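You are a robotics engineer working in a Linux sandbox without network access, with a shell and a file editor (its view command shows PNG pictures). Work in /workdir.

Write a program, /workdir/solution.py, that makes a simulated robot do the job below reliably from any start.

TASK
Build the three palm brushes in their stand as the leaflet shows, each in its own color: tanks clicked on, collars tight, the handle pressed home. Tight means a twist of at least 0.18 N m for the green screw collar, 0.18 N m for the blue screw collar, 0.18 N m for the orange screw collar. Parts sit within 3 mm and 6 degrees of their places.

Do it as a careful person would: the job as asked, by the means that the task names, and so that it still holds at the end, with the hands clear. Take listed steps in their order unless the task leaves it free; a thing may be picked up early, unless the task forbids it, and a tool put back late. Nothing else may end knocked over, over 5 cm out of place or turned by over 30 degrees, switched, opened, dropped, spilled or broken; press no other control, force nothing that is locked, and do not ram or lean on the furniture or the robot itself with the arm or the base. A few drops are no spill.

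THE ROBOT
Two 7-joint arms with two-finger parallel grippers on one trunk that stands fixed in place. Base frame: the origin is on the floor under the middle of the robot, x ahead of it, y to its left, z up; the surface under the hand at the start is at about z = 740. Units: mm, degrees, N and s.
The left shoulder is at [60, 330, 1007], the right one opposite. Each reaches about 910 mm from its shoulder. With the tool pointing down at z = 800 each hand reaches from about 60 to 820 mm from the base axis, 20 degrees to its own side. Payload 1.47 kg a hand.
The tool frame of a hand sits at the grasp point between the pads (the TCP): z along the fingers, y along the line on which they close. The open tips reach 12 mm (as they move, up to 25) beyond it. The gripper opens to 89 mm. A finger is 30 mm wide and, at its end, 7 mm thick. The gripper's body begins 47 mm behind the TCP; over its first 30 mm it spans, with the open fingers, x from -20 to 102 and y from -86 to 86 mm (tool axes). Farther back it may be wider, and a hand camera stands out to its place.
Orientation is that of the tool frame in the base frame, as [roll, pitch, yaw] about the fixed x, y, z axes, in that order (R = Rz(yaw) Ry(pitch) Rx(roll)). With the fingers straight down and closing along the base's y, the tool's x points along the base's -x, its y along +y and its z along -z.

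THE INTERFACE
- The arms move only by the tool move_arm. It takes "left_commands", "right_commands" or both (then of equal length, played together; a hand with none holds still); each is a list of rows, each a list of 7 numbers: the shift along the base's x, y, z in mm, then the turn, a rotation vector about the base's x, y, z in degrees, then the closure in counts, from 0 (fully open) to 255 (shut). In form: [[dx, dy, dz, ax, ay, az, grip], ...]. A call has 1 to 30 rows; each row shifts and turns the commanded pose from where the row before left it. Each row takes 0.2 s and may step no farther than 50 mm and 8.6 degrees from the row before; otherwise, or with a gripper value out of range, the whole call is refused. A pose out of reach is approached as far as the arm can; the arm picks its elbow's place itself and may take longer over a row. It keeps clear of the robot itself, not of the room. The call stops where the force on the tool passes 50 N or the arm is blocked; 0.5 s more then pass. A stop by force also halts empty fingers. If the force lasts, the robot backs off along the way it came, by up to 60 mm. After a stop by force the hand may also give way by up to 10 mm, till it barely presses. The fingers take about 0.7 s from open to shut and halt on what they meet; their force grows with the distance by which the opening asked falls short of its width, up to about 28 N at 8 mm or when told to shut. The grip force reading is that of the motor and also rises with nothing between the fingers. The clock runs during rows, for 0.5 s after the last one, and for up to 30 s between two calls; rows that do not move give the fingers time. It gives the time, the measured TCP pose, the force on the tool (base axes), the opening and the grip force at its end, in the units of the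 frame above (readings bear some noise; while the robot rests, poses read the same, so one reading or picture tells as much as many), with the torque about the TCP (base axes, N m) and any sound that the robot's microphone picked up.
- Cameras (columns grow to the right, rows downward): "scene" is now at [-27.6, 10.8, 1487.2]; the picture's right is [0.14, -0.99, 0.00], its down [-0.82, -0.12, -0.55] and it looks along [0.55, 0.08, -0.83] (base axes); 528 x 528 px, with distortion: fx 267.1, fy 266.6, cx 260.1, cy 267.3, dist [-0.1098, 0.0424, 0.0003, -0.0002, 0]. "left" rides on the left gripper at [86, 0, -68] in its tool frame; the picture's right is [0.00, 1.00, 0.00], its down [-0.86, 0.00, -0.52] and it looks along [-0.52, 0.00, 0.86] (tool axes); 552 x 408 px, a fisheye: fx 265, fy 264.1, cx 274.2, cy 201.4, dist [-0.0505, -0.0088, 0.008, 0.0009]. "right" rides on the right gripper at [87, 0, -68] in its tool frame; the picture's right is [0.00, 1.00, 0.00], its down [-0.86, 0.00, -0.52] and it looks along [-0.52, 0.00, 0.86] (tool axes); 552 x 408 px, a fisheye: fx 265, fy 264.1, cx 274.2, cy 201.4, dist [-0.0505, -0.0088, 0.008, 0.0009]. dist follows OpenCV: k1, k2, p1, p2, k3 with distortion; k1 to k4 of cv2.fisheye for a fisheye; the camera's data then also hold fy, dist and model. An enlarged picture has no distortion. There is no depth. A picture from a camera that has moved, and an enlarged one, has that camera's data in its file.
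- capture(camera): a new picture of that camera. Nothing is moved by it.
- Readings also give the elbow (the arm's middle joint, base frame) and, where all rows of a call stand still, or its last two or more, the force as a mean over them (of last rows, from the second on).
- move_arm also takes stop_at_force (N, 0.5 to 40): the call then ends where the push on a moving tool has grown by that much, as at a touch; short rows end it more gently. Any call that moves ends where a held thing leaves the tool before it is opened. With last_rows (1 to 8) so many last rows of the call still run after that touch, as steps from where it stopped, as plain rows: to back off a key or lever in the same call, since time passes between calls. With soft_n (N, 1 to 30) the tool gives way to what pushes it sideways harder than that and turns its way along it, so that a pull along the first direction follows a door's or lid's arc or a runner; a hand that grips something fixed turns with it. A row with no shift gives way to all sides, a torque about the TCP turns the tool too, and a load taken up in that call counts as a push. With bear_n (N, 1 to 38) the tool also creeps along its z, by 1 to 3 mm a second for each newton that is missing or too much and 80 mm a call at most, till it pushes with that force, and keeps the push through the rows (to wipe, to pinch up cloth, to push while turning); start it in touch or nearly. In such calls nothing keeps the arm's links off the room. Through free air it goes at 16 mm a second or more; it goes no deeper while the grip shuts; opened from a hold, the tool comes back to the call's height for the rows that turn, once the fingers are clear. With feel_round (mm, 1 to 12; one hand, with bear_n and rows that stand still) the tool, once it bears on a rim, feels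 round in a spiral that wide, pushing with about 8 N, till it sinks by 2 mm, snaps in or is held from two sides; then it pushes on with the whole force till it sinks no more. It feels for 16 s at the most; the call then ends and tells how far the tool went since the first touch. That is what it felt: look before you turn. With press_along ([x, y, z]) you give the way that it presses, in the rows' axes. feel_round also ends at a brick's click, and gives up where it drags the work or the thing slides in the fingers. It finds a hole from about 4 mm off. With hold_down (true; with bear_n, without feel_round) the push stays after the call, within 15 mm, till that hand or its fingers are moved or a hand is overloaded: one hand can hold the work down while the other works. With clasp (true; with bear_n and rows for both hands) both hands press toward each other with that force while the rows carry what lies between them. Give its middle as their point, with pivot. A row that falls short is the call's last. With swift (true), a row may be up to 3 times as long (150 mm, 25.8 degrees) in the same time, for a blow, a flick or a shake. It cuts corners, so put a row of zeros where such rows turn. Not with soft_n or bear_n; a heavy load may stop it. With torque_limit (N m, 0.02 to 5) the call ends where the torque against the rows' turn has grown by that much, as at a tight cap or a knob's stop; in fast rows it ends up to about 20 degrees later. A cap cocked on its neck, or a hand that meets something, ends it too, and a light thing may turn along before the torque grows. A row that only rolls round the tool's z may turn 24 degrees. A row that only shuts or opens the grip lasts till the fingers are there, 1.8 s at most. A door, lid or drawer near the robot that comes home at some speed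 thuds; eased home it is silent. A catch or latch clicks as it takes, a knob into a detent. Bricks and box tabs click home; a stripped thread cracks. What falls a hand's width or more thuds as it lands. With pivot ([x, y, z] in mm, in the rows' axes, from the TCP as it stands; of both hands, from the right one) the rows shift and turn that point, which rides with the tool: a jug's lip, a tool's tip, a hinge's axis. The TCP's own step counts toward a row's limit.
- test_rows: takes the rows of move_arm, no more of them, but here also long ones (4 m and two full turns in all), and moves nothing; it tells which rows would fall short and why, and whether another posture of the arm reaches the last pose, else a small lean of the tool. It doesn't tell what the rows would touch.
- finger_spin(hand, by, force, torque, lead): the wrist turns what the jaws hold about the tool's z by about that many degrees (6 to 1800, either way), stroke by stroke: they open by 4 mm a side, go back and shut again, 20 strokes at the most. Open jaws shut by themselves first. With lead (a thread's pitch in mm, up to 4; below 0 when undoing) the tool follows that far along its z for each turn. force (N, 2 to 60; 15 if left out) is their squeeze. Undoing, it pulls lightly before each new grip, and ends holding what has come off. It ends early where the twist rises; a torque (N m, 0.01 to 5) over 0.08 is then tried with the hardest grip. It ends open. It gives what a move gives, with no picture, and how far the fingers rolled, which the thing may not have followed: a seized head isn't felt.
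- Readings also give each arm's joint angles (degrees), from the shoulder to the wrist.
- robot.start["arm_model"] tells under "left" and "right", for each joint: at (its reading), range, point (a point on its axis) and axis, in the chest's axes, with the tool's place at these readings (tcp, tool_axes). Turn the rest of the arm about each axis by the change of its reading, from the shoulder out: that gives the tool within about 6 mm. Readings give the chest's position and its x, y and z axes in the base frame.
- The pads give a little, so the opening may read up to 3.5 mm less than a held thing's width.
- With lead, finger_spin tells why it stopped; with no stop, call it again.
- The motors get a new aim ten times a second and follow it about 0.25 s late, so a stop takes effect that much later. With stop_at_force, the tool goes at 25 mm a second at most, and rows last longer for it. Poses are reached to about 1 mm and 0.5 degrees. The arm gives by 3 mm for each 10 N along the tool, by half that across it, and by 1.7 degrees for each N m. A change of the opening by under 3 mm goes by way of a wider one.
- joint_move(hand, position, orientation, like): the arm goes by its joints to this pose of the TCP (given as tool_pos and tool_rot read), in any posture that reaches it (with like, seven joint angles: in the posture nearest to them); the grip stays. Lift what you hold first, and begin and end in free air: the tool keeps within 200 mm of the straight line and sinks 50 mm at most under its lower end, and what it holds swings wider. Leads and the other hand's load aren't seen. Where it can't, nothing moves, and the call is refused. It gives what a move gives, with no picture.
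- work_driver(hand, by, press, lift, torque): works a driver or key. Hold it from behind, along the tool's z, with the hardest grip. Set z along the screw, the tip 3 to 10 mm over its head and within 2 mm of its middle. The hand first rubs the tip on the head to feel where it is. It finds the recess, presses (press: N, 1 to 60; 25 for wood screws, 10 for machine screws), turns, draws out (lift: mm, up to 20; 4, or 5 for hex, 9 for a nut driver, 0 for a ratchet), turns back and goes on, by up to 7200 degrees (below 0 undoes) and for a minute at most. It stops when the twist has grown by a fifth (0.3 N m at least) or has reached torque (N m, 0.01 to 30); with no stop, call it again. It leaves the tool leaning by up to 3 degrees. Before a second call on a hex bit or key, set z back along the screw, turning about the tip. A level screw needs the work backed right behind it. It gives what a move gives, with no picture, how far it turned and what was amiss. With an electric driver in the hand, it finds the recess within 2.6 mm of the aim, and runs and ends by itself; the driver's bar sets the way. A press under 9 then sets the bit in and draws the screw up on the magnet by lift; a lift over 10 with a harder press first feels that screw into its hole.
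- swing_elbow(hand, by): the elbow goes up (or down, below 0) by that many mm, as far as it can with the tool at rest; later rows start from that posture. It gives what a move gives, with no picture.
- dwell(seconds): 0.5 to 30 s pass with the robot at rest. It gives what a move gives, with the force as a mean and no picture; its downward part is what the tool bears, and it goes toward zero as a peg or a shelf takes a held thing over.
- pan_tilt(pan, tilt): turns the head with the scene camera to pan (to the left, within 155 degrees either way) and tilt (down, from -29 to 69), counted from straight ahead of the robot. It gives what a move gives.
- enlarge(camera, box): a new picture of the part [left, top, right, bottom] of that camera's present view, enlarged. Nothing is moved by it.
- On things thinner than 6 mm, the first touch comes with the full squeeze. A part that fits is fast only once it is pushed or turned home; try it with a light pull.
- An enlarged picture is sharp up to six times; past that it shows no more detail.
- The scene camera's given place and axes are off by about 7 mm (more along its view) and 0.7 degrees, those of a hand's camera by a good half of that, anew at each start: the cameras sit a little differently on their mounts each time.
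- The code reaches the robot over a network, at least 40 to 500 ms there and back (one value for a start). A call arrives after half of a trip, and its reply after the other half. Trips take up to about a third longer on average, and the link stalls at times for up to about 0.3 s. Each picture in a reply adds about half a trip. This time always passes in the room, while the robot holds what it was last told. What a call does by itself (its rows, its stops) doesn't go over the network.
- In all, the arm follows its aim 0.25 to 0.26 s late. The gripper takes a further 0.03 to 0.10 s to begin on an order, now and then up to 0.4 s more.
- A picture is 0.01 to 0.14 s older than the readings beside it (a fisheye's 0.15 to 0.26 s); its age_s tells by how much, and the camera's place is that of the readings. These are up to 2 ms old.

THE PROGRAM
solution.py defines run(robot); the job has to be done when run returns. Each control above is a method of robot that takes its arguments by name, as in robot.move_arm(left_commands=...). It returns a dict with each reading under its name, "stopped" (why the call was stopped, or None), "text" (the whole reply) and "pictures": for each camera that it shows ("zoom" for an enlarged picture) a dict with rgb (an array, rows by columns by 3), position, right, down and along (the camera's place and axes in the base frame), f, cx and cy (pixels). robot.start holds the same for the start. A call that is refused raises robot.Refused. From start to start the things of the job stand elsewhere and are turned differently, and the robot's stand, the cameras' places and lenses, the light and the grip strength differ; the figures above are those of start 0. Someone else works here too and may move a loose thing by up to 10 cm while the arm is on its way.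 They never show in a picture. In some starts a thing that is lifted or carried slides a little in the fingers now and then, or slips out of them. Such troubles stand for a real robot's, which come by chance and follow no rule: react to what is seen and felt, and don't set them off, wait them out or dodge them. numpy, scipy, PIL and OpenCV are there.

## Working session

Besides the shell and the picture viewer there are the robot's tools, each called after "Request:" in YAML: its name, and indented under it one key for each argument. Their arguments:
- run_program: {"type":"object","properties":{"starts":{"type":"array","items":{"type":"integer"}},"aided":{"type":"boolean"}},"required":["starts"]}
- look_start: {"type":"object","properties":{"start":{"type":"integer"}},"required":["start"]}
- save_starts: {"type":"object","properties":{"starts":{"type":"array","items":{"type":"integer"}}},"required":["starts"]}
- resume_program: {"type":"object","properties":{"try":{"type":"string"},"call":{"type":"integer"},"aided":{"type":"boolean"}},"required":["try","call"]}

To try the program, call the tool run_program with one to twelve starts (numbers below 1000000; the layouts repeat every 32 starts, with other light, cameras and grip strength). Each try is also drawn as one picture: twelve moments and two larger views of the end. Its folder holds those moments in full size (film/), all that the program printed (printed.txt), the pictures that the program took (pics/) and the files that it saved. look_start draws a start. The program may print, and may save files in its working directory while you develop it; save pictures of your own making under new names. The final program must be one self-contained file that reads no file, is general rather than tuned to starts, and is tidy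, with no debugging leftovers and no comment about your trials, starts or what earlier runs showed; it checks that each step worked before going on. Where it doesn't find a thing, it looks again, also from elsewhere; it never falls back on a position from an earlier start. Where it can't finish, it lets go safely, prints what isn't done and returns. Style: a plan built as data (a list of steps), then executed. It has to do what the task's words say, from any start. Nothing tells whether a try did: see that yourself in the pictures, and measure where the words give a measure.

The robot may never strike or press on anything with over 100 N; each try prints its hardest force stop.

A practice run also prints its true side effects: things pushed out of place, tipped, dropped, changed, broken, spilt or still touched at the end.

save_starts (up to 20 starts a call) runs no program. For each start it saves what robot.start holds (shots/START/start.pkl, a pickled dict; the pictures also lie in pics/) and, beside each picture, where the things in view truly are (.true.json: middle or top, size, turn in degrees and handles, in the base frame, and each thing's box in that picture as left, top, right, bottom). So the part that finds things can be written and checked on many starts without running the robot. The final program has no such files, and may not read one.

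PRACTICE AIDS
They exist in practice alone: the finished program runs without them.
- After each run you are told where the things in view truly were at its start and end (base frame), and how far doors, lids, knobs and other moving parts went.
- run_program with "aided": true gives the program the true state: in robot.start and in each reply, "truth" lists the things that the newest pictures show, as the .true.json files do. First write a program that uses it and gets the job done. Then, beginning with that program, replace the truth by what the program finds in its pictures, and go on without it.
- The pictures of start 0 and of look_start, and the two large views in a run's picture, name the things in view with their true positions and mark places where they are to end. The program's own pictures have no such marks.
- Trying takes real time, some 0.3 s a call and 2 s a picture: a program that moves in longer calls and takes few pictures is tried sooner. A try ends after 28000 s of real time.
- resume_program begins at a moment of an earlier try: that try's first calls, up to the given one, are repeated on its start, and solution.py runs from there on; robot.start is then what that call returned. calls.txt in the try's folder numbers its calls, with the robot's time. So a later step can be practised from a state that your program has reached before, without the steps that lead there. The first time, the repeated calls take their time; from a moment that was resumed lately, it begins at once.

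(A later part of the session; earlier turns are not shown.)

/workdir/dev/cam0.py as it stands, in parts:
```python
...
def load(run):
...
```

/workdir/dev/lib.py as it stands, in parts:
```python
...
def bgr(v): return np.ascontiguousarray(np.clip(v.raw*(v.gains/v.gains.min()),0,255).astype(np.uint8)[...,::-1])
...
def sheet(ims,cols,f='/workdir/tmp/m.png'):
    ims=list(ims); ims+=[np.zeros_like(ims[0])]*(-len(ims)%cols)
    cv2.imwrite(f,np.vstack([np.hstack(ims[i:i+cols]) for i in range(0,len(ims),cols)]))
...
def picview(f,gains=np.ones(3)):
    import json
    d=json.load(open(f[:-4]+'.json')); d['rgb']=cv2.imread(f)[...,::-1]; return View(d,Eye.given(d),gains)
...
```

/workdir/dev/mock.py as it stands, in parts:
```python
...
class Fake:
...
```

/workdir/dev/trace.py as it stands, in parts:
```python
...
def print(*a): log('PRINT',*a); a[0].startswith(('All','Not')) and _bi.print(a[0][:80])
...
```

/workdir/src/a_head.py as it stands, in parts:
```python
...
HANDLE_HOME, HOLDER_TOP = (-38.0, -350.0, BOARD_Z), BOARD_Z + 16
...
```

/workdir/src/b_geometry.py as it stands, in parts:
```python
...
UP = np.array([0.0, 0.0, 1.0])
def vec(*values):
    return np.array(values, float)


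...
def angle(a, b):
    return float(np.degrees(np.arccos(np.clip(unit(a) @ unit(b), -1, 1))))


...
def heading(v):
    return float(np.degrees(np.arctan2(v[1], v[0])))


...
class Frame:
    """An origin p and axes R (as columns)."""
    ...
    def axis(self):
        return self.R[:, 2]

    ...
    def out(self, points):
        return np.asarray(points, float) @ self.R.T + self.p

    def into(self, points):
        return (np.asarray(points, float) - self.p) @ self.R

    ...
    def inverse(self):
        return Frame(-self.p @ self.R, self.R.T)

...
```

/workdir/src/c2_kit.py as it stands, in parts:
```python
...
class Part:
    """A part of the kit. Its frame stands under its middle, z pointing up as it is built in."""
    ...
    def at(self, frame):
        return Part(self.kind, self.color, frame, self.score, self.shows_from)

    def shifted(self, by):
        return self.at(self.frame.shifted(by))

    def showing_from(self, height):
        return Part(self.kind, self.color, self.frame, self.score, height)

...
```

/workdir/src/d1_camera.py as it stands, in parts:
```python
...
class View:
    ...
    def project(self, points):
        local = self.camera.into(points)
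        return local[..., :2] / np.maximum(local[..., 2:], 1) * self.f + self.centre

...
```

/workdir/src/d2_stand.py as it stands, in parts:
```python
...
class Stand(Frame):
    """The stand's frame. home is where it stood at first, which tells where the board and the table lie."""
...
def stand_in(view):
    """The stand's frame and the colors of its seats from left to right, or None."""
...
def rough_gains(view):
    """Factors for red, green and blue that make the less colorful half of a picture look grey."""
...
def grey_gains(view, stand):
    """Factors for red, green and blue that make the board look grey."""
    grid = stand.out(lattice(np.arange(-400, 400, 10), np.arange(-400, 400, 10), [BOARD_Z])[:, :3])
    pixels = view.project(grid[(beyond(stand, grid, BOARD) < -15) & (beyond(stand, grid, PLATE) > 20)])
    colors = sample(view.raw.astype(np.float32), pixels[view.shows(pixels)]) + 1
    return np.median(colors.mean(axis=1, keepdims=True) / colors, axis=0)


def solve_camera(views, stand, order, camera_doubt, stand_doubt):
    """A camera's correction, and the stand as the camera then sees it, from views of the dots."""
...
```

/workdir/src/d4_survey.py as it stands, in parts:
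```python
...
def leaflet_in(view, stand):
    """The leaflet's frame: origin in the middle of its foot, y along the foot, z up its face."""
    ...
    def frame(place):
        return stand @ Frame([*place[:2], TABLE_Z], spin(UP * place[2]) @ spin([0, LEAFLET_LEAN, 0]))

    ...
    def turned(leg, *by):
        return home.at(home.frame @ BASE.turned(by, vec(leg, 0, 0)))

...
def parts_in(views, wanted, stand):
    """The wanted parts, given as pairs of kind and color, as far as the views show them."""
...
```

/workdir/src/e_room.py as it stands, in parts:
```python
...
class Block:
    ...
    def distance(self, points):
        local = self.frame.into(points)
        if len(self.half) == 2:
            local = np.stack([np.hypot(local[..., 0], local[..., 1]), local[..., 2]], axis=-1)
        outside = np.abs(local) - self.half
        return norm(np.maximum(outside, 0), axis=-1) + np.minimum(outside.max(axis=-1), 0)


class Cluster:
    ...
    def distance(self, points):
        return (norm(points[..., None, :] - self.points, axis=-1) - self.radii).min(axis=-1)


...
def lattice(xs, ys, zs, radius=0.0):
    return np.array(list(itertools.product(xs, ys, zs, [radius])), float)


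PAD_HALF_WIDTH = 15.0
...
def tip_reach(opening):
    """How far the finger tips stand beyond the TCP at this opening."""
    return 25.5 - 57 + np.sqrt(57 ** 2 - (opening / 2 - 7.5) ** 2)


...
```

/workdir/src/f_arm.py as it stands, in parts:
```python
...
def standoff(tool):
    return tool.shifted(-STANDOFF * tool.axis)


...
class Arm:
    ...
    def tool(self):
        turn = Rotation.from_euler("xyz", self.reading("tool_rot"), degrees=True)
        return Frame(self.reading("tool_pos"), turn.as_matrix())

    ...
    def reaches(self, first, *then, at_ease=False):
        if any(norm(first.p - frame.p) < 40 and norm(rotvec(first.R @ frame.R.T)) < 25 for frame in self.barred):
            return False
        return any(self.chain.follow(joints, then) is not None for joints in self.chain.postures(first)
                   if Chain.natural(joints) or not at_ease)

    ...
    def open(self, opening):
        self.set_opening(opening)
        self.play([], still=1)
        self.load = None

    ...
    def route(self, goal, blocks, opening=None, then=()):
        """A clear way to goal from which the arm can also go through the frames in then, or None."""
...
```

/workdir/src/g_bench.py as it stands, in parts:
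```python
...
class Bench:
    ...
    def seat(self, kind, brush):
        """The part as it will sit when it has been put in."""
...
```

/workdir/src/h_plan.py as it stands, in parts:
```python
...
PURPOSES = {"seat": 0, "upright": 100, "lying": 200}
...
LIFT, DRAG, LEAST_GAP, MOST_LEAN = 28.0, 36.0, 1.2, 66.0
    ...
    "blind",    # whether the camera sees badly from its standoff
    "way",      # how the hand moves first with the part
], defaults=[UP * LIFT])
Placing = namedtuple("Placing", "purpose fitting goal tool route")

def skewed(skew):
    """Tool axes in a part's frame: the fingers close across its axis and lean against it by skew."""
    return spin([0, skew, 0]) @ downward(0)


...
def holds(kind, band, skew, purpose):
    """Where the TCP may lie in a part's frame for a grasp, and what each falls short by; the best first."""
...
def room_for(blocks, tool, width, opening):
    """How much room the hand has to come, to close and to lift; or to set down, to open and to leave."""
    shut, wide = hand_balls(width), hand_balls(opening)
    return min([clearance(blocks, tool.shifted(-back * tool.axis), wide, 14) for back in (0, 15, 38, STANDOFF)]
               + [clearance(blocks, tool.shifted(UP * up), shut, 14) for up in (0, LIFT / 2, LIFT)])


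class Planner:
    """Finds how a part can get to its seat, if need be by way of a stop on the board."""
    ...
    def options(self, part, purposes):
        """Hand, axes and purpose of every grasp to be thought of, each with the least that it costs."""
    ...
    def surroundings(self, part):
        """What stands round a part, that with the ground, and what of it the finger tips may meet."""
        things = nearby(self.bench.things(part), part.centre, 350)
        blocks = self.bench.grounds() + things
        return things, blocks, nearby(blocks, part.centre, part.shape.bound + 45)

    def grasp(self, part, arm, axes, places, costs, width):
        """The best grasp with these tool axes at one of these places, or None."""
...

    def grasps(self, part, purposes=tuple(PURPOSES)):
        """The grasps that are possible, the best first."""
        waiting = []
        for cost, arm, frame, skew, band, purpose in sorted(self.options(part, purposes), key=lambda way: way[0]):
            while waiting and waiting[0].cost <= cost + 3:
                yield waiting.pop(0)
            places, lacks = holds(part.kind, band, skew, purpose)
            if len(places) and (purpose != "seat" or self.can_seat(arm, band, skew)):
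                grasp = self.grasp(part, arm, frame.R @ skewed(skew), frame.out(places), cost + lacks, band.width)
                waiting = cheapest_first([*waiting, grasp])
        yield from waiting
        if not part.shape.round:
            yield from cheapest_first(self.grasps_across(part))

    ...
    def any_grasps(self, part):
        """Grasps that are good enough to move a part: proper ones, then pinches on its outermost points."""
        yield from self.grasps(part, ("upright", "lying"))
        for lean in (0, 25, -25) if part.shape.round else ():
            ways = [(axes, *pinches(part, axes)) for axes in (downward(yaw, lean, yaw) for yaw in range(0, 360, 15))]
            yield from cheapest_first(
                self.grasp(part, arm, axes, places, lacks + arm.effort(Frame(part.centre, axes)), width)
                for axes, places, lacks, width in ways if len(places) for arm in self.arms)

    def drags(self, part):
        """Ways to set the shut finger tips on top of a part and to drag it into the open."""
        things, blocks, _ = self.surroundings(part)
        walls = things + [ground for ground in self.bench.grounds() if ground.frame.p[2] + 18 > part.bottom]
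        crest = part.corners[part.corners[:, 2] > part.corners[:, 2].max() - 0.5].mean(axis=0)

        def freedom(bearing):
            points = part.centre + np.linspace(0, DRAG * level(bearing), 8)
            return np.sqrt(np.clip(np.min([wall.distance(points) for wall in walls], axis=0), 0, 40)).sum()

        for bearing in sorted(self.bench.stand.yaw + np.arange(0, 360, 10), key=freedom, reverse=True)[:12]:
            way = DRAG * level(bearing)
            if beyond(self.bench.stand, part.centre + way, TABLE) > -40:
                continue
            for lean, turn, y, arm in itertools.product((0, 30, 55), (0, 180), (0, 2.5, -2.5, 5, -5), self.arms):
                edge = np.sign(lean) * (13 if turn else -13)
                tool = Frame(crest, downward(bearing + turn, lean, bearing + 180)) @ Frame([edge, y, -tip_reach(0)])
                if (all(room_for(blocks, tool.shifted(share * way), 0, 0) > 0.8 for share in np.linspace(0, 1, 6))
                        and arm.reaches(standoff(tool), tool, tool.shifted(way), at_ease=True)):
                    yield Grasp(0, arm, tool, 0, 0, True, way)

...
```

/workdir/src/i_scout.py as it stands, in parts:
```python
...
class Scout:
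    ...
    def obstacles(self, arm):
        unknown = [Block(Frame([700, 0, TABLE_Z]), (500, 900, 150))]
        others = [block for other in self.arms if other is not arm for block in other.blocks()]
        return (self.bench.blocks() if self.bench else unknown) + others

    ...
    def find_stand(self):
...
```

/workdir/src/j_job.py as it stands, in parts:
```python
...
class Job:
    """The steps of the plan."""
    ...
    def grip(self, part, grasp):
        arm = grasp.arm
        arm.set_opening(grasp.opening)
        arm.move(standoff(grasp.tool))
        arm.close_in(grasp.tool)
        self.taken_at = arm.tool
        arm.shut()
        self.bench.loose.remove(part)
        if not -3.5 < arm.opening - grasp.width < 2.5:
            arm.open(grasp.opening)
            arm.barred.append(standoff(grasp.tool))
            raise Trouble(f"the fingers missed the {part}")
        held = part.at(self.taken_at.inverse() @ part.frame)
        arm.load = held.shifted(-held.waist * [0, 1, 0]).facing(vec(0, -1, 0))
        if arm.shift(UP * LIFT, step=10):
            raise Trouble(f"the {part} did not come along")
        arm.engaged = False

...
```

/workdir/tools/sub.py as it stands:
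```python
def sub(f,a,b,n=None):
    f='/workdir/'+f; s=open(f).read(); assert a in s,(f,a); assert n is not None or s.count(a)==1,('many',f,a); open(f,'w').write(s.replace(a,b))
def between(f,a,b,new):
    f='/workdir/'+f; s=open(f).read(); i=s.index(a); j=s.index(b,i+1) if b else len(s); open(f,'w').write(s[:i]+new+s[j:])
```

View /workdir/tmp/m1.png

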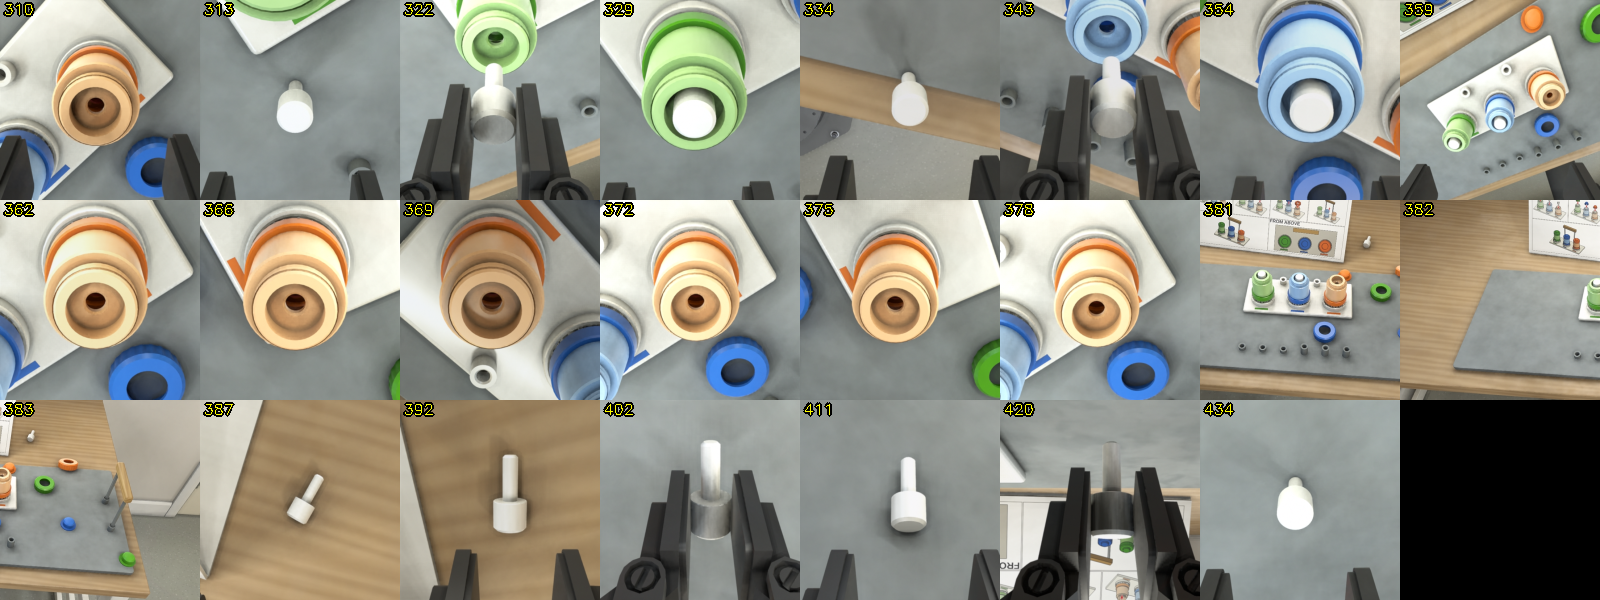

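View /workdir/tmp/m.png

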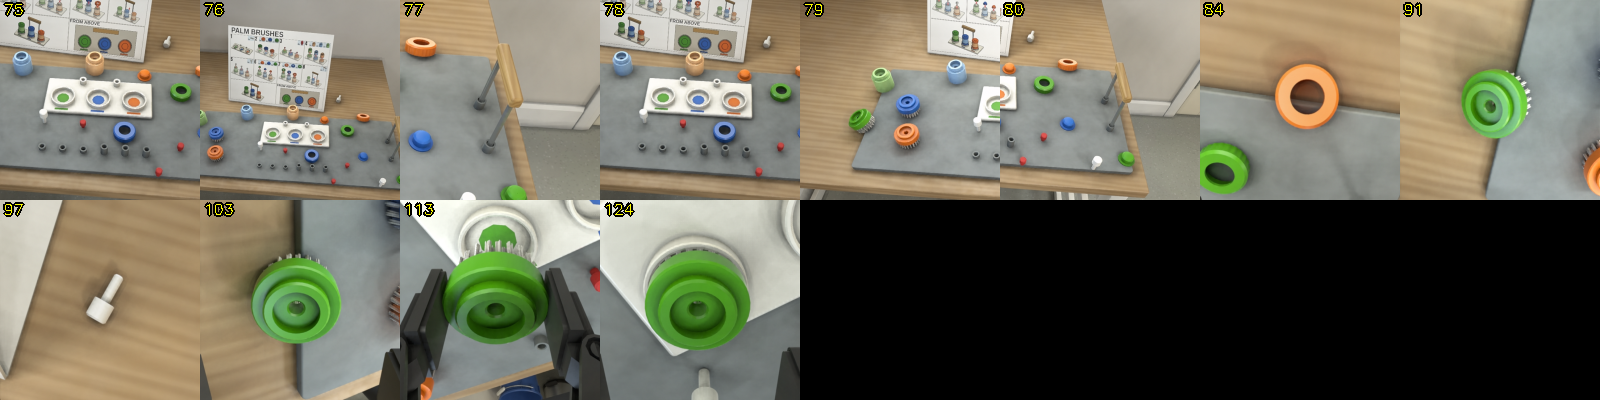

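```bash
cd /workdir && cat > tmp/m31.py <<'E'
import sys,json
sys.argv=sys.argv[:1]
exec(open('/workdir/dev/mock.py').read())
R='runs/038_start31/pics/'
st=Stand(Frame([608.5,45,0]))
v=picview(R+'075_zoom.png'); v.gains=rough_gains(v); s,order=stand_in(v); g=grey_gains(v,s); v.gains=g
corr,_=solve_camera([v],st,order,8,0.05)
v=picview(R+'076_zoom.png',g); v.camera=v.camera@corr; leaf=leaflet_in(v,st); print(leaf.p,leaf.yaw,leaf.out([0,-210,0]))
v=picview(R+'097_zoom.png'); p,=parts_in([v],[('plunger','white')],st); print(p.centre,p.frame.axis,p.score)
p=p.shifted(vec(852,-133,748.5)-p.centre)
pickle.dump((leaf.p,leaf.R,p.frame.p,p.frame.R),open('tmp/l31.pkl','wb'))
r=Fake(8); r.stand=st; r.leaflet=leaf
r.parts=[Part('handle','wood',r.stand@Frame(HANDLE_HOME),1)]
job=Job(r); job.scout.find_stand(); b=job.bench
for d in ([0,0,0],[3,0,0],[-3,0,0],[0,3,0],[0,-3,0],[0,0,-1],[10,0,0],[0,10,0],[25,0,0]):
    q=p.shifted(vec(*d)); b.loose=[r.parts[0],q]; pl=Planner(b,job.arms,b.seat('plunger','orange'))
    gs=list(itertools.islice(pl.any_grasps(q),12)); ds=list(itertools.islice(pl.drags(q),5))
    print(d,[(round(g.cost),round(angle(g.tool.axis,-UP)),round(norm(g.tool.p-270*g.tool.axis-g.arm.shoulder)),bool(g.arm.route(standoff(g.tool),job.scout.obstacles(g.arm),g.opening,(g.tool,g.tool.shifted(g.way))))) for g in gs+ds],flush=True)
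E
timeout 550 python3 -u tmp/m31.py
```

```text
[788. 145. 740.] -5.625 [767.4 -64.  740. ]
[ 858.3 -137.2  748.8] [-1.   0.3  0. ] 0.9053348898887634
[0, 0, 0] [(0, 55, 598, True), (0, 55, 597, True)]
[3, 0, 0] []
[-3, 0, 0] [(0, 55, 597, True), (0, 55, 596, True), (0, 55, 598, True), (0, 55, 594, True), (0, 30, 665, True)]
[0, 3, 0] [(0, 55, 598, True)]
[0, -3, 0] []
[0, 0, -1] [(0, 55, 597, True)]
[10, 0, 0] []
[0, 10, 0] [(0, 55, 585, True), (0, 55, 584, True), (0, 55, 586, True), (0, 55, 583, True), (0, 55, 575, True)]
[25, 0, 0] []
```

```bash
cd /workdir && sed -n '/^def leaflet_in/,$p' src/d2_stand.py; sed -n '/^def downward/,/^def /p' src/b_geometry.py; cat > tmp/q.py <<'E'
exec(open('/workdir/dev/lib.py').read())
lp,lR,pp,pR=pickle.load(open('tmp/l31.pkl','rb')); leaf=Frame(lp,lR)
ims=[]
for n in (76,97,392,359):
    v=picview(f'runs/038_start31/pics/{n:03}_zoom.png'); im=bgr(v)
    for p in leaf.out(lattice([0],[-210,210],np.linspace(0,297,60))[:,:3]):
        if v.camera.into(p)[2]>20: cv2.circle(im,tuple(v.project(p).astype(int).tolist()),2,(255,0,255),-1)
    ims.append(im); print(v.camera.p)
sheet(ims,2)
E
python3 tmp/q.py; ls runs/038_start31/pics | sed -n '/^39[0-9]/p' | tr '\n' ' '
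```

```text
def downward(yaw, lean=0.0, toward=0.0):
    """Tool axes: fingers down, camera at heading yaw, then the fingers leaned toward a heading."""
    return spin(level(toward - 90) * lean) @ spin(UP * yaw) @ np.diag([1.0, -1.0, -1.0])


def lean_and_yaw(axes):
[ -21.5    6.4 1493.9]
[ 838.8 -135.9  970.6]
[ 874.5 -187.6  917. ]
[ 715.   -13.6 1073.3]
392_zoom.json 392_zoom.png Traceback (most recent call last):
  File "/workdir/tmp/q.py", line 9, in <module>
    sheet(ims,2)
    ~~~~~^^^^^^^
  File "<string>", line 21, in sheet
    return _nx.concatenate(arrs, 1, dtype=dtype, casting=casting)
           ~~~~~~~~~~~~~~~^^^^^^^^^^^^^^^^^^^^^^^^^^^^^^^^^^^^^^^
ValueError: all the input array dimensions except for the concatenation axis must match exactly, but along dimension 0, the array at index 0 has size 528 and the array at index 1 has size 552
```

View /workdir/tmp/m.png

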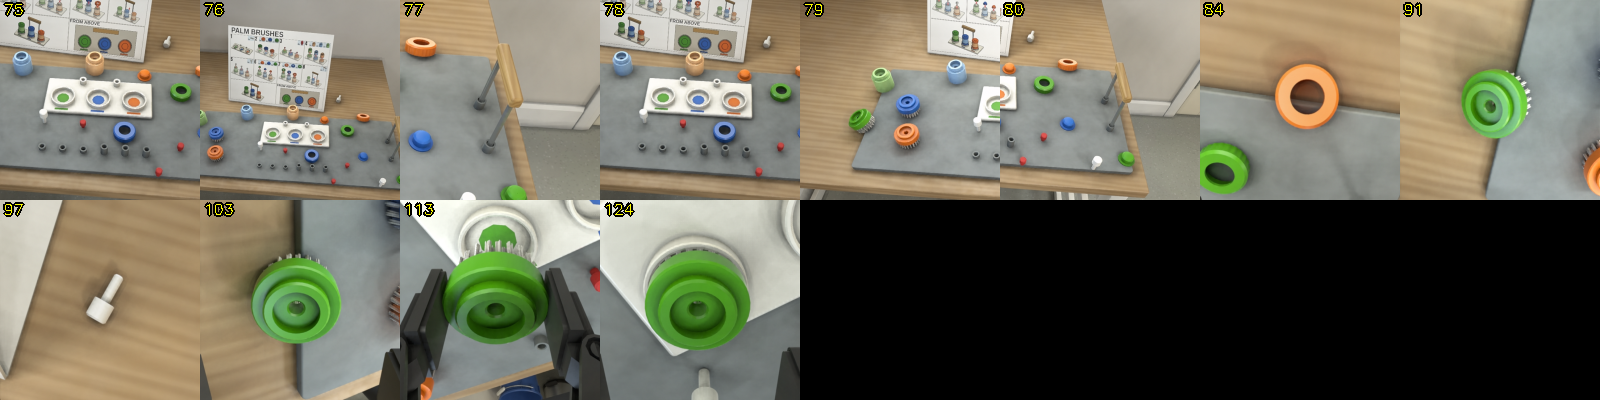

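```bash
cd /workdir && sed -i 's/ims.append(im)/ims.append(cv2.resize(im,(400,400)))/; s/sheet(ims,2)/sheet(ims,4)/' tmp/q.py && python3 tmp/q.py; grep -h -A32 '^def leaflet_in' src/*.py
```

```text
[ -21.5    6.4 1493.9]
[ 838.8 -135.9  970.6]
[ 874.5 -187.6  917. ]
[ 715.   -13.6 1073.3]
def leaflet_in(view, stand):
    """The leaflet's frame: origin in the middle of its foot, y along the foot, z up its face."""
    width, height = LEAFLET_SIZE
    foot, side = np.linspace(-0.47, 0.47, 24) * width, np.linspace(0.04, 0.45, 8) * height
    rim = vec(*[(0, y, 0) for y in foot], *[(0, s * width / 2, z) for s in (-1, 1) for z in side])
    inward = vec(*[(0, 0, 1) for _ in foot], *[(0, -s, 0) for s in (-1, 1) for _ in side])
    pale = view.rgb.min(axis=2)

    def frame(place):
        return stand @ Frame([*place[:2], TABLE_Z], spin(UP * place[2]) @ spin([0, LEAFLET_LEAN, 0]))

    def contrast(place, gap):
        inside, outside = (sample(pale, view.project(frame(place).out(rim + s * inward))) for s in (gap, -gap))
        return np.clip((inside - outside) / (inside + outside + 0.02), -0.25, 0.25).mean()

    best = vec(230, 0, 0)
    for step, counts in ((16, (7, 18, 6)), (6, (3, 3, 3)), (2.5, (2, 2, 2))):
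        places = itertools.product(*(range(-count, count + 1) for count in counts))
        best = max((best + vec(*place) * step * [1, 1, 0.25] for place in places),
                   key=lambda place: contrast(place, step))
    return frame(best) if contrast(best, 4) > 0.1 else None


def clues(view, paint, stand):
    """From 0 to 1, where in the picture it is worth searching for a part with this paint."""
    rows, columns = view.hidden.shape
    points = view.hit(np.mgrid[:columns, :rows].T, BOARD_Z + 8)
    off_table, off_board = (beyond(stand, points, surface) for surface in (TABLE, BOARD))
    found = view.paint(paint) * (off_table < 15) * (view.hidden == 0)
    if paint in TABLE_PAINTS:   # on the table only sharp edges tell
        sharp = cv2.erode(found, np.ones((7, 7))) * ramp(view.gradient[0] - view.grain - 0.03, 0.02)
        found = found * np.maximum(cv2.dilate(sharp * (off_table < -18), np.ones((9, 9))), off_board < -15)
    if paint == "white":        # only small bright patches tell
```

View /workdir/tmp/m.png

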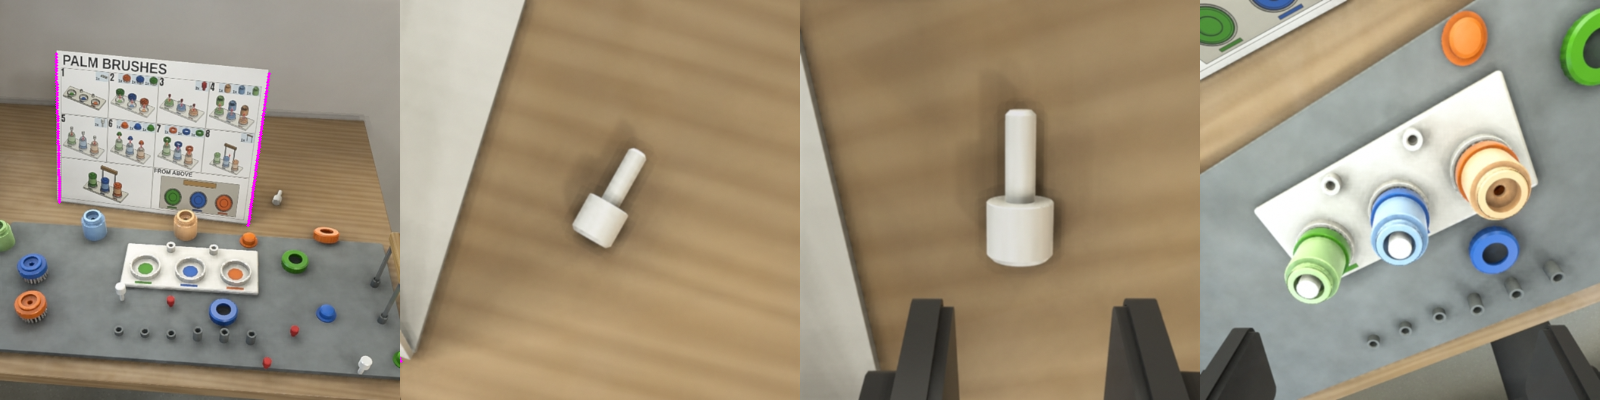

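```bash
cd /workdir && python3 - <<'E'
exec(open('tools/sub.py').read())
sub('src/h_plan.py','for lean in (0, 25, -25) if part.shape.round else ():','for lean in (0, 25, -25, 45) if part.shape.round else ():')
sub('src/h_plan.py','''            return np.sqrt(np.clip(np.min([wall.distance(points) for wall in walls], axis=0), 0, 40)).sum()
''','''            room = np.min([wall.distance(points) for wall in walls], axis=0)
            stretch = min(norm(points[-1] - arm.shoulder) for arm in self.arms)
            return np.sqrt(np.clip(room, 0, 40)).sum() - 0.02 * max(stretch - 600, 0)
''')
sub('src/h_plan.py','to drag it into the open."""','to drag it into the open, or within reach."""')
E
cat > tmp/m31b.py <<'E'
import sys,json
seed=int(sys.argv[1]); sys.argv=sys.argv[:1]
exec(open('/workdir/dev/mock.py').read())
lp,lR,pp,pR=pickle.load(open('tmp/l31.pkl','rb')); leaf=Frame(lp,lR); p=Part('plunger','white',Frame(pp,pR),1)
r=Fake(8); r.stand=Stand(Frame([608.5,45,0])); r.leaflet=leaf
r.parts=[Part('handle','wood',r.stand@Frame(HANDLE_HOME),1)]
job=Job(r); job.scout.find_stand(); b=job.bench; rng=np.random.default_rng(seed)
for i in range(14):
    k=1+3*seed; d=rng.uniform(-1,1,4)*[4*k,4*k,4*k*k,6]
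    q=p.at(p.frame.turned(UP*d[2],p.centre)).shifted(vec(*d[:2],0)); b.loose=[r.parts[0],q]; b.leaflet=leaf.shifted(vec(0,d[3],0)); pl=Planner(b,job.arms,b.seat('plunger','orange'))
    out=[]
    for n,f in (('G',pl.grasps),('A',pl.any_grasps),('D',pl.drags)):
        out+=[n]+[f"{g.cost:.0f}/l{angle(g.tool.axis,-UP):.0f}/m{90-angle(g.tool.R[:,1],q.frame.axis):.0f}"+'!+'[bool(g.arm.route(standoff(g.tool),job.scout.obstacles(g.arm),g.opening,(g.tool,g.tool.shifted(g.way))))] for g in itertools.islice(f(q),3)]
    print(d,*out,flush=True)
E
(timeout 550 python3 -u tmp/m31b.py 1 > tmp/t1.txt 2>&1 &); timeout 550 python3 -u tmp/m31b.py 0; sleep 20; cat tmp/t1.txt
```

```text
[ 1.1 -1.8 -3.7 -5.8] G A 46/l45/m-65+ 49/l45/m-80+ D 0/l30/m30+ 0/l30/m-30+ 0/l55/m-30+
[2.5 3.3 0.9 2.8] G A 48/l45/m-60+ 49/l45/m-75+ D 0/l30/m25+ 0/l30/m25+ 0/l30/m25+
[ 0.3  3.5  2.5 -6. ] G A 51/l45/m-58+ 51/l45/m-73+ D 0/l55/m-24+ 0/l55/m-24+ 0/l55/m-24+
[ 2.9 -3.7  1.8 -3.9] G A 49/l45/m-59+ 49/l45/m-74+ D 0/l30/m24+ 0/l30/m24+ 0/l30/m24+
[ 2.9  0.3 -1.6 -0.9] G A 47/l45/m-63+ 49/l45/m-77+ D 0/l30/m28+ 0/l30/m28+ 0/l30/m-28+
[-3.8 -3.   1.4  1.8] G A 47/l45/m-60+ 48/l45/m-75+ D 0/l30/m25+ 0/l30/m25+ 0/l30/m25+
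[ 0.9 -0.9  4.   5.8] G A 49/l45/m-57+ 50/l45/m-72+ D 0/l30/m22+ 0/l30/m22+ 0/l30/m22+
[ 1.5  1.2  1.5 -1.3] G A 48/l45/m-60+ 49/l45/m-74+ D 0/l30/m25+ 0/l30/m25+ 0/l30/m-25+
[-2.9  1.8  0.2 -2.3] G A 48/l45/m-61+ 48/l45/m-76+ D 0/l30/m26+ 0/l30/m-26+ 0/l55/m-26+
[-0.1  3.1  3.5 -1.7] G A 49/l45/m-58+ 49/l45/m-72+ D 0/l30/m23+ 0/l30/m-23+ 0/l55/m-23+
[ 0.6 -1.4  0.8 -1.9] G A 48/l45/m-60+ 49/l45/m-75+ D 0/l30/m25+ 0/l30/m25+ 0/l30/m25+
[-0.9  3.1 -2.2  1.5] G A 46/l45/m-63+ 48/l45/m-78+ D 0/l30/m28+ 0/l30/m28+ 0/l30/m-28+
[-3.3  2.7  2.3 -3.1] G A 48/l45/m-59+ 48/l45/m-74+ D 0/l30/m24+ 0/l30/m-24+ 0/l55/m-24+
[ 3.  -3.5 -1.3 -4.2] G A 47/l45/m-62+ 48/l45/m-77+ D 0/l30/m27+ 0/l30/m27+ 0/l30/m-27+
[  0.4  14.4 -45.5   5.4] G A 71/l25/m87+ 43/l45/m-73+ 45/l45/m-87+ D 0/l55/m-71+ 0/l55/m-71+ 0/l55/m-81+
[-6.  -2.5 41.9 -1.1] G 177/l53/m0+ 187/l58/m0+ 196/l33/m0+ A 177/l53/m0+ 187/l58/m0+ 196/l33/m0+ D 0/l30/m-16+ 0/l30/m-16+ 0/l30/m-16+
[  1.6 -15.1  32.4   0.5] G 173/l63/m0+ 176/l58/m0+ 177/l53/m0+ A 173/l63/m0+ 176/l58/m0+ 177/l53/m0+ D 0/l30/m-6+ 0/l30/m-6+ 0/l30/m-6+
[ -5.4   9.2 -25.2  -0.6] G A 47/l45/m-78! 47/l45/m-86+ 49/l45/m-71+ D 0/l55/m-51+ 0/l55/m-51+ 0/l55/m-51+
[-11.7  -3.1 -38.   -2.9] G A 49/l25/m-84+ 49/l25/m81+ 53/l25/m84+ D 0/l55/m-64+ 0/l55/m-64+ 0/l55/m-64+
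[ 8.  -7.  -1.9  5.8] G A 48/l45/m-63+ D 0/l30/m28+ 0/l30/m28+ 0/l30/m28+
[14.8  7.2  5.3 -2.7] G A 52/l45/m-56+ D 0/l55/m-21+ 0/l55/m-21+ 0/l55/m-21+
[-10.9  15.    2.1  -4.6] G A 62/l45/m-74+ 68/l45/m-59+ D 0/l30/m34+ 0/l30/m34+ 0/l30/m34+
[ 4.   8.9 14.5  5. ] G A 54/l45/m-62! D 0/l30/m12+ 0/l30/m12+ 0/l30/m12+
[-14.7   0.9  -5.2  -5.3] G 288/l19/m0+ 293/l19/m0+ A 288/l19/m0+ 293/l19/m0+ 57/l25/m66+ D 0/l30/m31+ 0/l30/m31+ 0/l30/m31+
[ 4.5 11.3 11.9 -2.9] G A D 0/l55/m-14+ 0/l55/m-14+ 0/l55/m-14+
[10.9  0.3  1.4  3. ] G A 50/l45/m-60+ D 0/l30/m25+ 0/l30/m25+ 0/l30/m25+
[-11.3  10.2  23.5   3.4] G 187/l58/m0+ 188/l53/m0+ 300/l53/m0+ A 187/l58/m0+ 188/l53/m0+ 300/l53/m0+ D 0/l30/m3+ 0/l30/m3+ 0/l30/m3+
[ -9.9   9.7 -39.5  -5. ] G A 58/l25/m79+ 50/l45/m-79+ 55/l45/m-85+ D 0/l55/m-65+ 0/l55/m-65+ 0/l55/m-65+
```

```bash
cd /workdir && cat > tmp/m31c.py <<'E'
import sys,json
sys.argv=sys.argv[:1]
exec(open('/workdir/dev/mock.py').read())
lp,lR,pp,pR=pickle.load(open('tmp/l31.pkl','rb')); leaf=Frame(lp,lR); q=Part('plunger','white',Frame(pp,pR),1)
r=Fake(8); r.stand=Stand(Frame([608.5,45,0])); r.leaflet=leaf
r.parts=[Part('handle','wood',r.stand@Frame(HANDLE_HOME),1)]
job=Job(r); job.scout.find_stand(); b=job.bench; b.loose.append(q); pl=Planner(b,job.arms,b.seat('plunger','orange'))
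print(q.frame.axis*100,heading(q.frame.axis),q.tilt,q.bottom)
things,blocks,close=pl.surroundings(q)
for cost,arm,frame,skew,band,purpose in pl.options(q,('upright','lying')):
    if arm.side=='left': continue
    places,lacks=holds(q.kind,band,skew,purpose)
    if not len(places): continue
    axes=frame.R@skewed(skew); places=frame.out(places); width=18; opening=27
    tips = np.vstack([lattice(np.linspace(-1, 1, 5) * PAD_HALF_WIDTH, vec(w, w + 14, -w, -w - 14) / 2,[tip_reach(w)]) for w in (width, opening)])[:, :3] @ axes.T
    gaps = np.min([block.distance(places[:, None] + tips).min(axis=1) for block in close]+ [np.full(len(places), 3.0)], axis=0)
    best = np.argmin(lacks - gaps + 1000 * (gaps < LEAST_GAP)); tool=Frame(places[best],axes)
    if tool.axis[0]>0 and abs(90-angle(axes[:,1],UP))<35: print(purpose,skew,'roll',round(90-angle(axes[:,1],UP)),tool.axis*100,'gap',round(gaps[best],1),'room',round(room_for(things,tool,width,opening),1),round(room_for(blocks,tool,width,opening),1),'reach',round(norm(tool.p-270*tool.axis-arm.shoulder)),arm.reaches(standoff(tool),tool,tool.shifted(UP*LIFT)))
E
python3 tmp/m31c.py
```

```text
[-96.   27.7   4.1] 163.90545882120944 87.65593032181049 739.6720120180574
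upright -30 roll 0 [ 81.2 -23.4 -53.5] gap 2.2 room -21.4 -31.2 reach 619 True
upright -45 roll 0 [ 65.1 -18.8 -73.5] gap 1.3 room -20.1 -20.1 reach 650 True
upright -55 roll 0 [ 51.8 -15.  -84.2] gap 2.6 room -18.6 -18.6 reach 679 True
lying -55 roll 0 [ 51.8 -15.  -84.2] gap 2.6 room -18.6 -18.6 reach 679 True
upright -60 roll 0 [ 44.6 -12.9 -88.6] gap 1.9 room -18.7 -18.7 reach 697 True
lying -60 roll 0 [ 44.6 -12.9 -88.6] gap 2.6 room -18.8 -18.8 reach 697 True
lying -75 roll 0 [ 21.1  -6.1 -97.6] gap 3.0 room -16.7 -16.7 reach 752 False
upright -30 roll -15 [ 77.7 -35.9 -51.8] gap -4.0 room -28.6 -33.5 reach 645 True
upright -45 roll -15 [ 60.1 -36.4 -71.1] gap -3.6 room -28.1 -28.1 reach 686 True
upright -55 roll -15 [ 46.1 -35.4 -81.4] gap -2.2 room -30.8 -30.8 reach 718 False
lying -55 roll -15 [ 46.1 -35.4 -81.4] gap -2.2 room -30.8 -30.8 reach 718 False
upright -60 roll -15 [ 38.5 -34.4 -85.6] gap -2.9 room -31.8 -31.8 reach 738 False
lying -60 roll -15 [ 38.5 -34.4 -85.6] gap -2.3 room -32.0 -32.0 reach 738 False
lying -75 roll -15 [ 14.2 -30.1 -94.3] gap 1.2 room -40.9 -40.9 reach 802 False
upright -30 roll -30 [ 74.5 -47.5 -46.8] gap -8.5 room -33.0 -34.1 reach 674 True
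upright -45 roll -30 [ 55.7 -52.9 -64.1] gap -7.7 room -32.8 -32.8 reach 722 False
upright -55 roll -30 [ 40.9 -54.4 -73.2] gap -8.2 room -36.8 -36.8 reach 759 False
lying -55 roll -30 [ 40.9 -54.4 -73.2] gap -6.5 room -36.4 -36.4 reach 759 False
upright -60 roll -30 [ 33.  -54.6 -77. ] gap -7.1 room -37.4 -37.4 reach 779 False
lying -60 roll -30 [ 33.  -54.6 -77. ] gap -6.9 room -38.0 -38.0 reach 780 False
lying -75 roll -30 [  8.2 -52.6 -84.6] gap -5.9 room -43.8 -43.8 reach 836 False
upright 30 roll -30 [ 88.4   0.5 -46.8] gap -8.5 room 5.9 -8.5 reach 574 True
lying 30 roll -30 [ 88.4   0.5 -46.8] gap -7.1 room 6.8 -7.1 reach 571 True
upright 35 roll -30 [ 84.6   5.4 -53. ] gap -7.2 room 9.5 -7.2 reach 575 True
lying 35 roll -30 [ 84.6   5.4 -53. ] gap -7.2 room 9.5 -7.2 reach 575 True
lying 45 roll -30 [ 75.3  15.1 -64.1] gap -7.3 room 14 -7.3 reach 590 True
lying 60 roll -30 [ 57.1  28.6 -77. ] gap -6.9 room 14 -6.9 reach 632 True
lying 75 roll -30 [ 34.9  40.2 -84.6] gap -5.9 room 14 -5.9 reach 684 True
lying 90 roll -30 [ 10.5  49.  -86.5] gap -2.5 room 14 -2.5 reach 752 False
upright 25 roll -15 [ 88.4 -14.1 -44.5] gap -3.3 room -11.0 -11.0 reach 592 True
upright 30 roll -15 [ 84.8 -11.  -51.8] gap -4.0 room -9.7 -9.7 reach 593 True
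lying 30 roll -15 [ 84.8 -11.  -51.8] gap -2.8 room -9.7 -9.7 reach 591 True
upright 35 roll -15 [ 80.6  -7.8 -58.7] gap -3.0 room -7.7 -7.7 reach 597 True
lying 35 roll -15 [ 80.6  -7.8 -58.7] gap -3.0 room -7.7 -7.7 reach 597 True
lying 45 roll -15 [ 70.3  -1.2 -71.1] gap -2.8 room -3.1 -3.1 reach 618 True
lying 60 roll -15 [ 50.9   8.6 -85.6] gap -2.3 room 1.4 -2.3 reach 660 True
lying 75 roll -15 [ 28.1  17.9 -94.3] gap 1.2 room 7.5 1.2 reach 723 False
lying 90 roll -15 [  3.4  26.  -96.5] gap 2.4 room 9.4 2.4 reach 782 False
upright 25 roll 0 [ 85.3 -24.6 -45.9] gap 1.6 room -21.8 -21.8 reach 614 True
upright 30 roll 0 [ 81.2 -23.4 -53.5] gap 2.2 room -21.4 -21.4 reach 619 True
lying 30 roll 0 [ 81.2 -23.4 -53.5] gap 2.2 room -21.4 -21.4 reach 619 True
upright 35 roll 0 [ 76.4 -22.  -60.7] gap 1.9 room -20.6 -20.6 reach 625 True
lying 35 roll 0 [ 76.4 -22.  -60.7] gap 1.9 room -20.6 -20.6 reach 625 True
lying 45 roll 0 [ 65.1 -18.8 -73.5] gap 2.1 room -19.7 -19.7 reach 651 True
lying 60 roll 0 [ 44.6 -12.9 -88.6] gap 2.6 room -18.8 -18.8 reach 697 True
lying 75 roll 0 [ 21.1  -6.1 -97.6] gap 3.0 room -16.7 -16.7 reach 752 False
upright 25 roll 15 [ 82.4 -35.2 -44.5] gap -3.3 room -29.6 -29.6 reach 638 True
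upright 30 roll 15 [ 77.7 -35.9 -51.8] gap -4.0 room -28.6 -28.6 reach 645 True
lying 30 roll 15 [ 77.7 -35.9 -51.8] gap -2.8 room -26.4 -26.4 reach 644 True
upright 35 roll 15 [ 72.3 -36.3 -58.7] gap -3.0 room -28.9 -28.9 reach 656 True
lying 35 roll 15 [ 72.3 -36.3 -58.7] gap -3.0 room -28.9 -28.9 reach 656 True
lying 45 roll 15 [ 60.1 -36.4 -71.1] gap -2.8 room -28.3 -28.3 reach 687 True
lying 60 roll 15 [ 38.5 -34.4 -85.6] gap -2.3 room -32.0 -32.0 reach 738 False
lying 75 roll 15 [ 14.2 -30.1 -94.3] gap 1.2 room -40.9 -40.9 reach 802 False
upright 30 roll 30 [ 74.5 -47.5 -46.8] gap -8.5 room -33.0 -33.0 reach 674 True
lying 30 roll 30 [ 74.5 -47.5 -46.8] gap -7.1 room -30.2 -30.2 reach 672 True
upright 35 roll 30 [ 68.7 -49.7 -53. ] gap -7.2 room -33.0 -33.0 reach 688 True
lying 35 roll 30 [ 68.7 -49.7 -53. ] gap -7.2 room -33.0 -33.0 reach 688 True
lying 45 roll 30 [ 55.7 -52.9 -64.1] gap -7.3 room -43.3 -43.3 reach 722 False
lying 60 roll 30 [ 33.  -54.6 -77. ] gap -6.9 room -43.4 -43.4 reach 780 False
lying 75 roll 30 [  8.2 -52.6 -84.6] gap -5.9 room -43.8 -43.8 reach 836 False
upright -30 roll 30 [ 88.4   0.5 -46.8] gap -8.5 room 5.9 -31.5 reach 574 True
upright -45 roll 30 [ 75.3  15.1 -64.1] gap -7.7 room 14 -9.1 reach 590 True
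upright -55 roll 30 [ 63.6  24.3 -73.2] gap -8.2 room 14 -8.2 reach 615 True
lying -55 roll 30 [ 63.6  24.3 -73.2] gap -6.5 room 14 -6.5 reach 613 True
upright -60 roll 30 [ 57.1  28.6 -77. ] gap -7.1 room 14 -7.1 reach 630 True
lying -60 roll 30 [ 57.1  28.6 -77. ] gap -6.9 room 14 -6.9 reach 632 True
lying -75 roll 30 [ 34.9  40.2 -84.6] gap -5.9 room 14 -5.9 reach 684 True
lying -90 roll 30 [ 10.5  49.  -86.5] gap -2.5 room 14 -2.5 reach 752 False
upright -30 roll 15 [ 84.8 -11.  -51.8] gap -4.0 room -9.7 -32.1 reach 593 True
upright -45 roll 15 [ 70.3  -1.2 -71.1] gap -3.6 room -3.7 -7.5 reach 617 True
upright -55 roll 15 [ 57.8   5.4 -81.4] gap -2.2 room -0.3 -2.2 reach 642 True
lying -55 roll 15 [ 57.8   5.4 -81.4] gap -2.2 room -0.3 -2.2 reach 642 True
upright -60 roll 15 [ 50.9   8.6 -85.6] gap -2.9 room 1.3 -2.9 reach 660 True
lying -60 roll 15 [ 50.9   8.6 -85.6] gap -2.3 room 1.4 -2.3 reach 660 True
lying -75 roll 15 [ 28.1  17.9 -94.3] gap 1.2 room 7.5 1.2 reach 723 False
lying -90 roll 15 [  3.4  26.  -96.5] gap 2.4 room 9.4 2.4 reach 782 False
```

```bash
cd /workdir && python3 - <<'E'
exec(open('tools/sub.py').read())
sub('src/h_plan.py','(0, 25, -25, 45)','(0, 25, -25)')
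sub('src/h_plan.py','max(stretch - 600, 0)','max(stretch - 780, 0)')
sub('src/h_plan.py','''    "way",      # how the hand moves first with the part
], defaults=[UP * LIFT])''','''    "way",      # how the hand moves first with the part
    "swivel",   # how far the fingers turn a lying part as they close
], defaults=[UP * LIFT, 0])''')
sub('src/h_plan.py','''    def grasps(self, part, purposes=tuple(PURPOSES)):
        """The grasps that are possible, the best first."""
        waiting = []
        for cost, arm, frame, skew, band, purpose in sorted(self.options(part, purposes), key=lambda way: way[0]):
''','''    def grasps(self, part, purposes=tuple(PURPOSES), swivel=0):
        """The grasps that are possible, the best first."""
        options, waiting = self.options(part.swivelled(swivel), purposes), []
        for cost, arm, frame, skew, band, purpose in sorted(options, key=lambda way: way[0]):
''')
sub('src/h_plan.py','''        """Grasps that are good enough to move a part: proper ones, then pinches on its outermost points."""
        yield from self.grasps(part, ("upright", "lying"))
''','''        """Grasps good enough to move a part: proper ones, ones that swivel it, then pinches on its outermost points."""
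        yield from self.grasps(part, ("upright", "lying"))
        for swivel in (20, -20, 28, -28) if part.shape.radius < 10 and abs(part.tilt - 90) < 15 else ():
            yield from (grasp._replace(swivel=swivel) for grasp in self.grasps(part, ("lying",), swivel)
                        if grasp.opening > grasp.width + 15)
''')
sub('src/c2_kit.py','''    def showing_from(self, height):''','''    def swivelled(self, by):
        return self.at(self.frame.turned(UP * by, self.waist))

    def showing_from(self, height):''')
sub('src/j_job.py','held = part.at(self.taken_at.inverse() @ part.frame)','held = part.at(self.taken_at.inverse() @ part.swivelled(grasp.swivel).frame)')
E
(timeout 550 python3 -u tmp/m31b.py 1 > tmp/t1.txt 2>&1 &); timeout 550 python3 -u tmp/m31b.py 0; sleep 15; cat tmp/t1.txt
```

```text
[ 1.1 -1.8 -3.7 -5.8] G A D 0/l30/m30+ 0/l30/m-30+ 0/l55/m-30+
[2.5 3.3 0.9 2.8] G A 299/l53/m-28+ 305/l58/m-28+ D 0/l30/m25+ 0/l30/m25+ 0/l30/m25+
[ 0.3  3.5  2.5 -6. ] G A 305/l53/m-28+ 310/l58/m-28+ D 0/l55/m-24+ 0/l55/m-24+ 0/l55/m-24+
[ 2.9 -3.7  1.8 -3.9] G A 297/l53/m-28+ 303/l58/m-28+ D 0/l30/m24+ 0/l30/m24+ 0/l30/m24+
[ 2.9  0.3 -1.6 -0.9] G A 304/l53/m-28+ 310/l58/m-28+ D 0/l30/m28+ 0/l30/m28+ 0/l30/m-28+
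[-3.8 -3.   1.4  1.8] G A 302/l53/m-20+ 307/l58/m-20+ 289/l43/m-28+ D 0/l30/m25+ 0/l30/m25+ 0/l30/m25+
[ 0.9 -0.9  4.   5.8] G A 300/l53/m-20+ 305/l58/m-20+ 285/l28/m-28+ D 0/l30/m22+ 0/l30/m22+ 0/l30/m22+
[ 1.5  1.2  1.5 -1.3] G A 300/l53/m-28+ 305/l58/m-28+ D 0/l30/m25+ 0/l30/m25+ 0/l30/m-25+
[-2.9  1.8  0.2 -2.3] G A 301/l53/m-28+ 306/l58/m-28+ D 0/l30/m26+ 0/l30/m-26+ 0/l55/m-26+
[-0.1  3.1  3.5 -1.7] G A 298/l53/m-28+ 303/l58/m-28+ D 0/l30/m23+ 0/l30/m-23+ 0/l55/m-23+
[ 0.6 -1.4  0.8 -1.9] G A 299/l53/m-28+ 303/l58/m-28+ D 0/l30/m25+ 0/l30/m25+ 0/l30/m25+
[-0.9  3.1 -2.2  1.5] G A 304/l53/m-28+ 309/l58/m-28+ D 0/l30/m28+ 0/l30/m28+ 0/l30/m-28+
[-3.3  2.7  2.3 -3.1] G A 299/l53/m-28+ 304/l58/m-28+ D 0/l30/m24+ 0/l30/m-24+ 0/l55/m-24+
[ 3.  -3.5 -1.3 -4.2] G A 304/l53/m-28+ 309/l58/m-28+ D 0/l30/m27+ 0/l30/m27+ 0/l30/m-27+
[  0.4  14.4 -45.5   5.4] G A 71/l25/m87+ D 0/l55/m-71+ 0/l55/m-71+ 0/l55/m-81+
[-6.  -2.5 41.9 -1.1] G 177/l53/m0+ 187/l58/m0+ 196/l33/m0+ A 177/l53/m0+ 187/l58/m0+ 196/l33/m0+ D 0/l30/m-16+ 0/l30/m-16+ 0/l30/m-16+
[  1.6 -15.1  32.4   0.5] G 173/l63/m0+ 176/l58/m0+ 177/l53/m0+ A 173/l63/m0+ 176/l58/m0+ 177/l53/m0+ D 0/l30/m-6+ 0/l30/m-6+ 0/l30/m-6+
[ -5.4   9.2 -25.2  -0.6] G A D 0/l55/m-51+ 0/l55/m-51+ 0/l55/m-51+
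[-11.7  -3.1 -38.   -2.9] G A 49/l25/m-84+ 49/l25/m81+ 53/l25/m84+ D 0/l55/m-64+ 0/l55/m-64+ 0/l55/m-64+
[ 8.  -7.  -1.9  5.8] G A 287/l28/m-28+ 290/l43/m-28+ 295/l53/m-28+ D 0/l30/m28+ 0/l30/m28+ 0/l30/m28+
[14.8  7.2  5.3 -2.7] G A D 0/l55/m-21+ 0/l55/m-21+ 0/l55/m-21+
[-10.9  15.    2.1  -4.6] G A D 0/l30/m34+ 0/l30/m34+ 0/l30/m34+
[ 4.   8.9 14.5  5. ] G A 292/l53/m-20+ 293/l43/m-20+ 297/l58/m-20+ D 0/l30/m12+ 0/l30/m12+ 0/l30/m12+
[-14.7   0.9  -5.2  -5.3] G 288/l19/m0+ 293/l19/m0+ A 288/l19/m0+ 293/l19/m0+ 304/l53/m-28+ D 0/l30/m31+ 0/l30/m31+ 0/l30/m31+
[ 4.5 11.3 11.9 -2.9] G A 296/l53/m-28+ 296/l43/m-28+ 301/l58/m-28+ D 0/l55/m-14+ 0/l55/m-14+ 0/l55/m-14+
[10.9  0.3  1.4  3. ] G A 301/l53/m-28+ 306/l58/m-28+ D 0/l30/m25+ 0/l30/m25+ 0/l30/m25+
[-11.3  10.2  23.5   3.4] G 187/l58/m0+ 188/l53/m0+ 300/l53/m0+ A 187/l58/m0+ 188/l53/m0+ 300/l53/m0+ D 0/l30/m3+ 0/l30/m3+ 0/l30/m3+
[ -9.9   9.7 -39.5  -5. ] G A 58/l25/m79+ D 0/l55/m-65+ 0/l55/m-65+ 0/l55/m-65+
```

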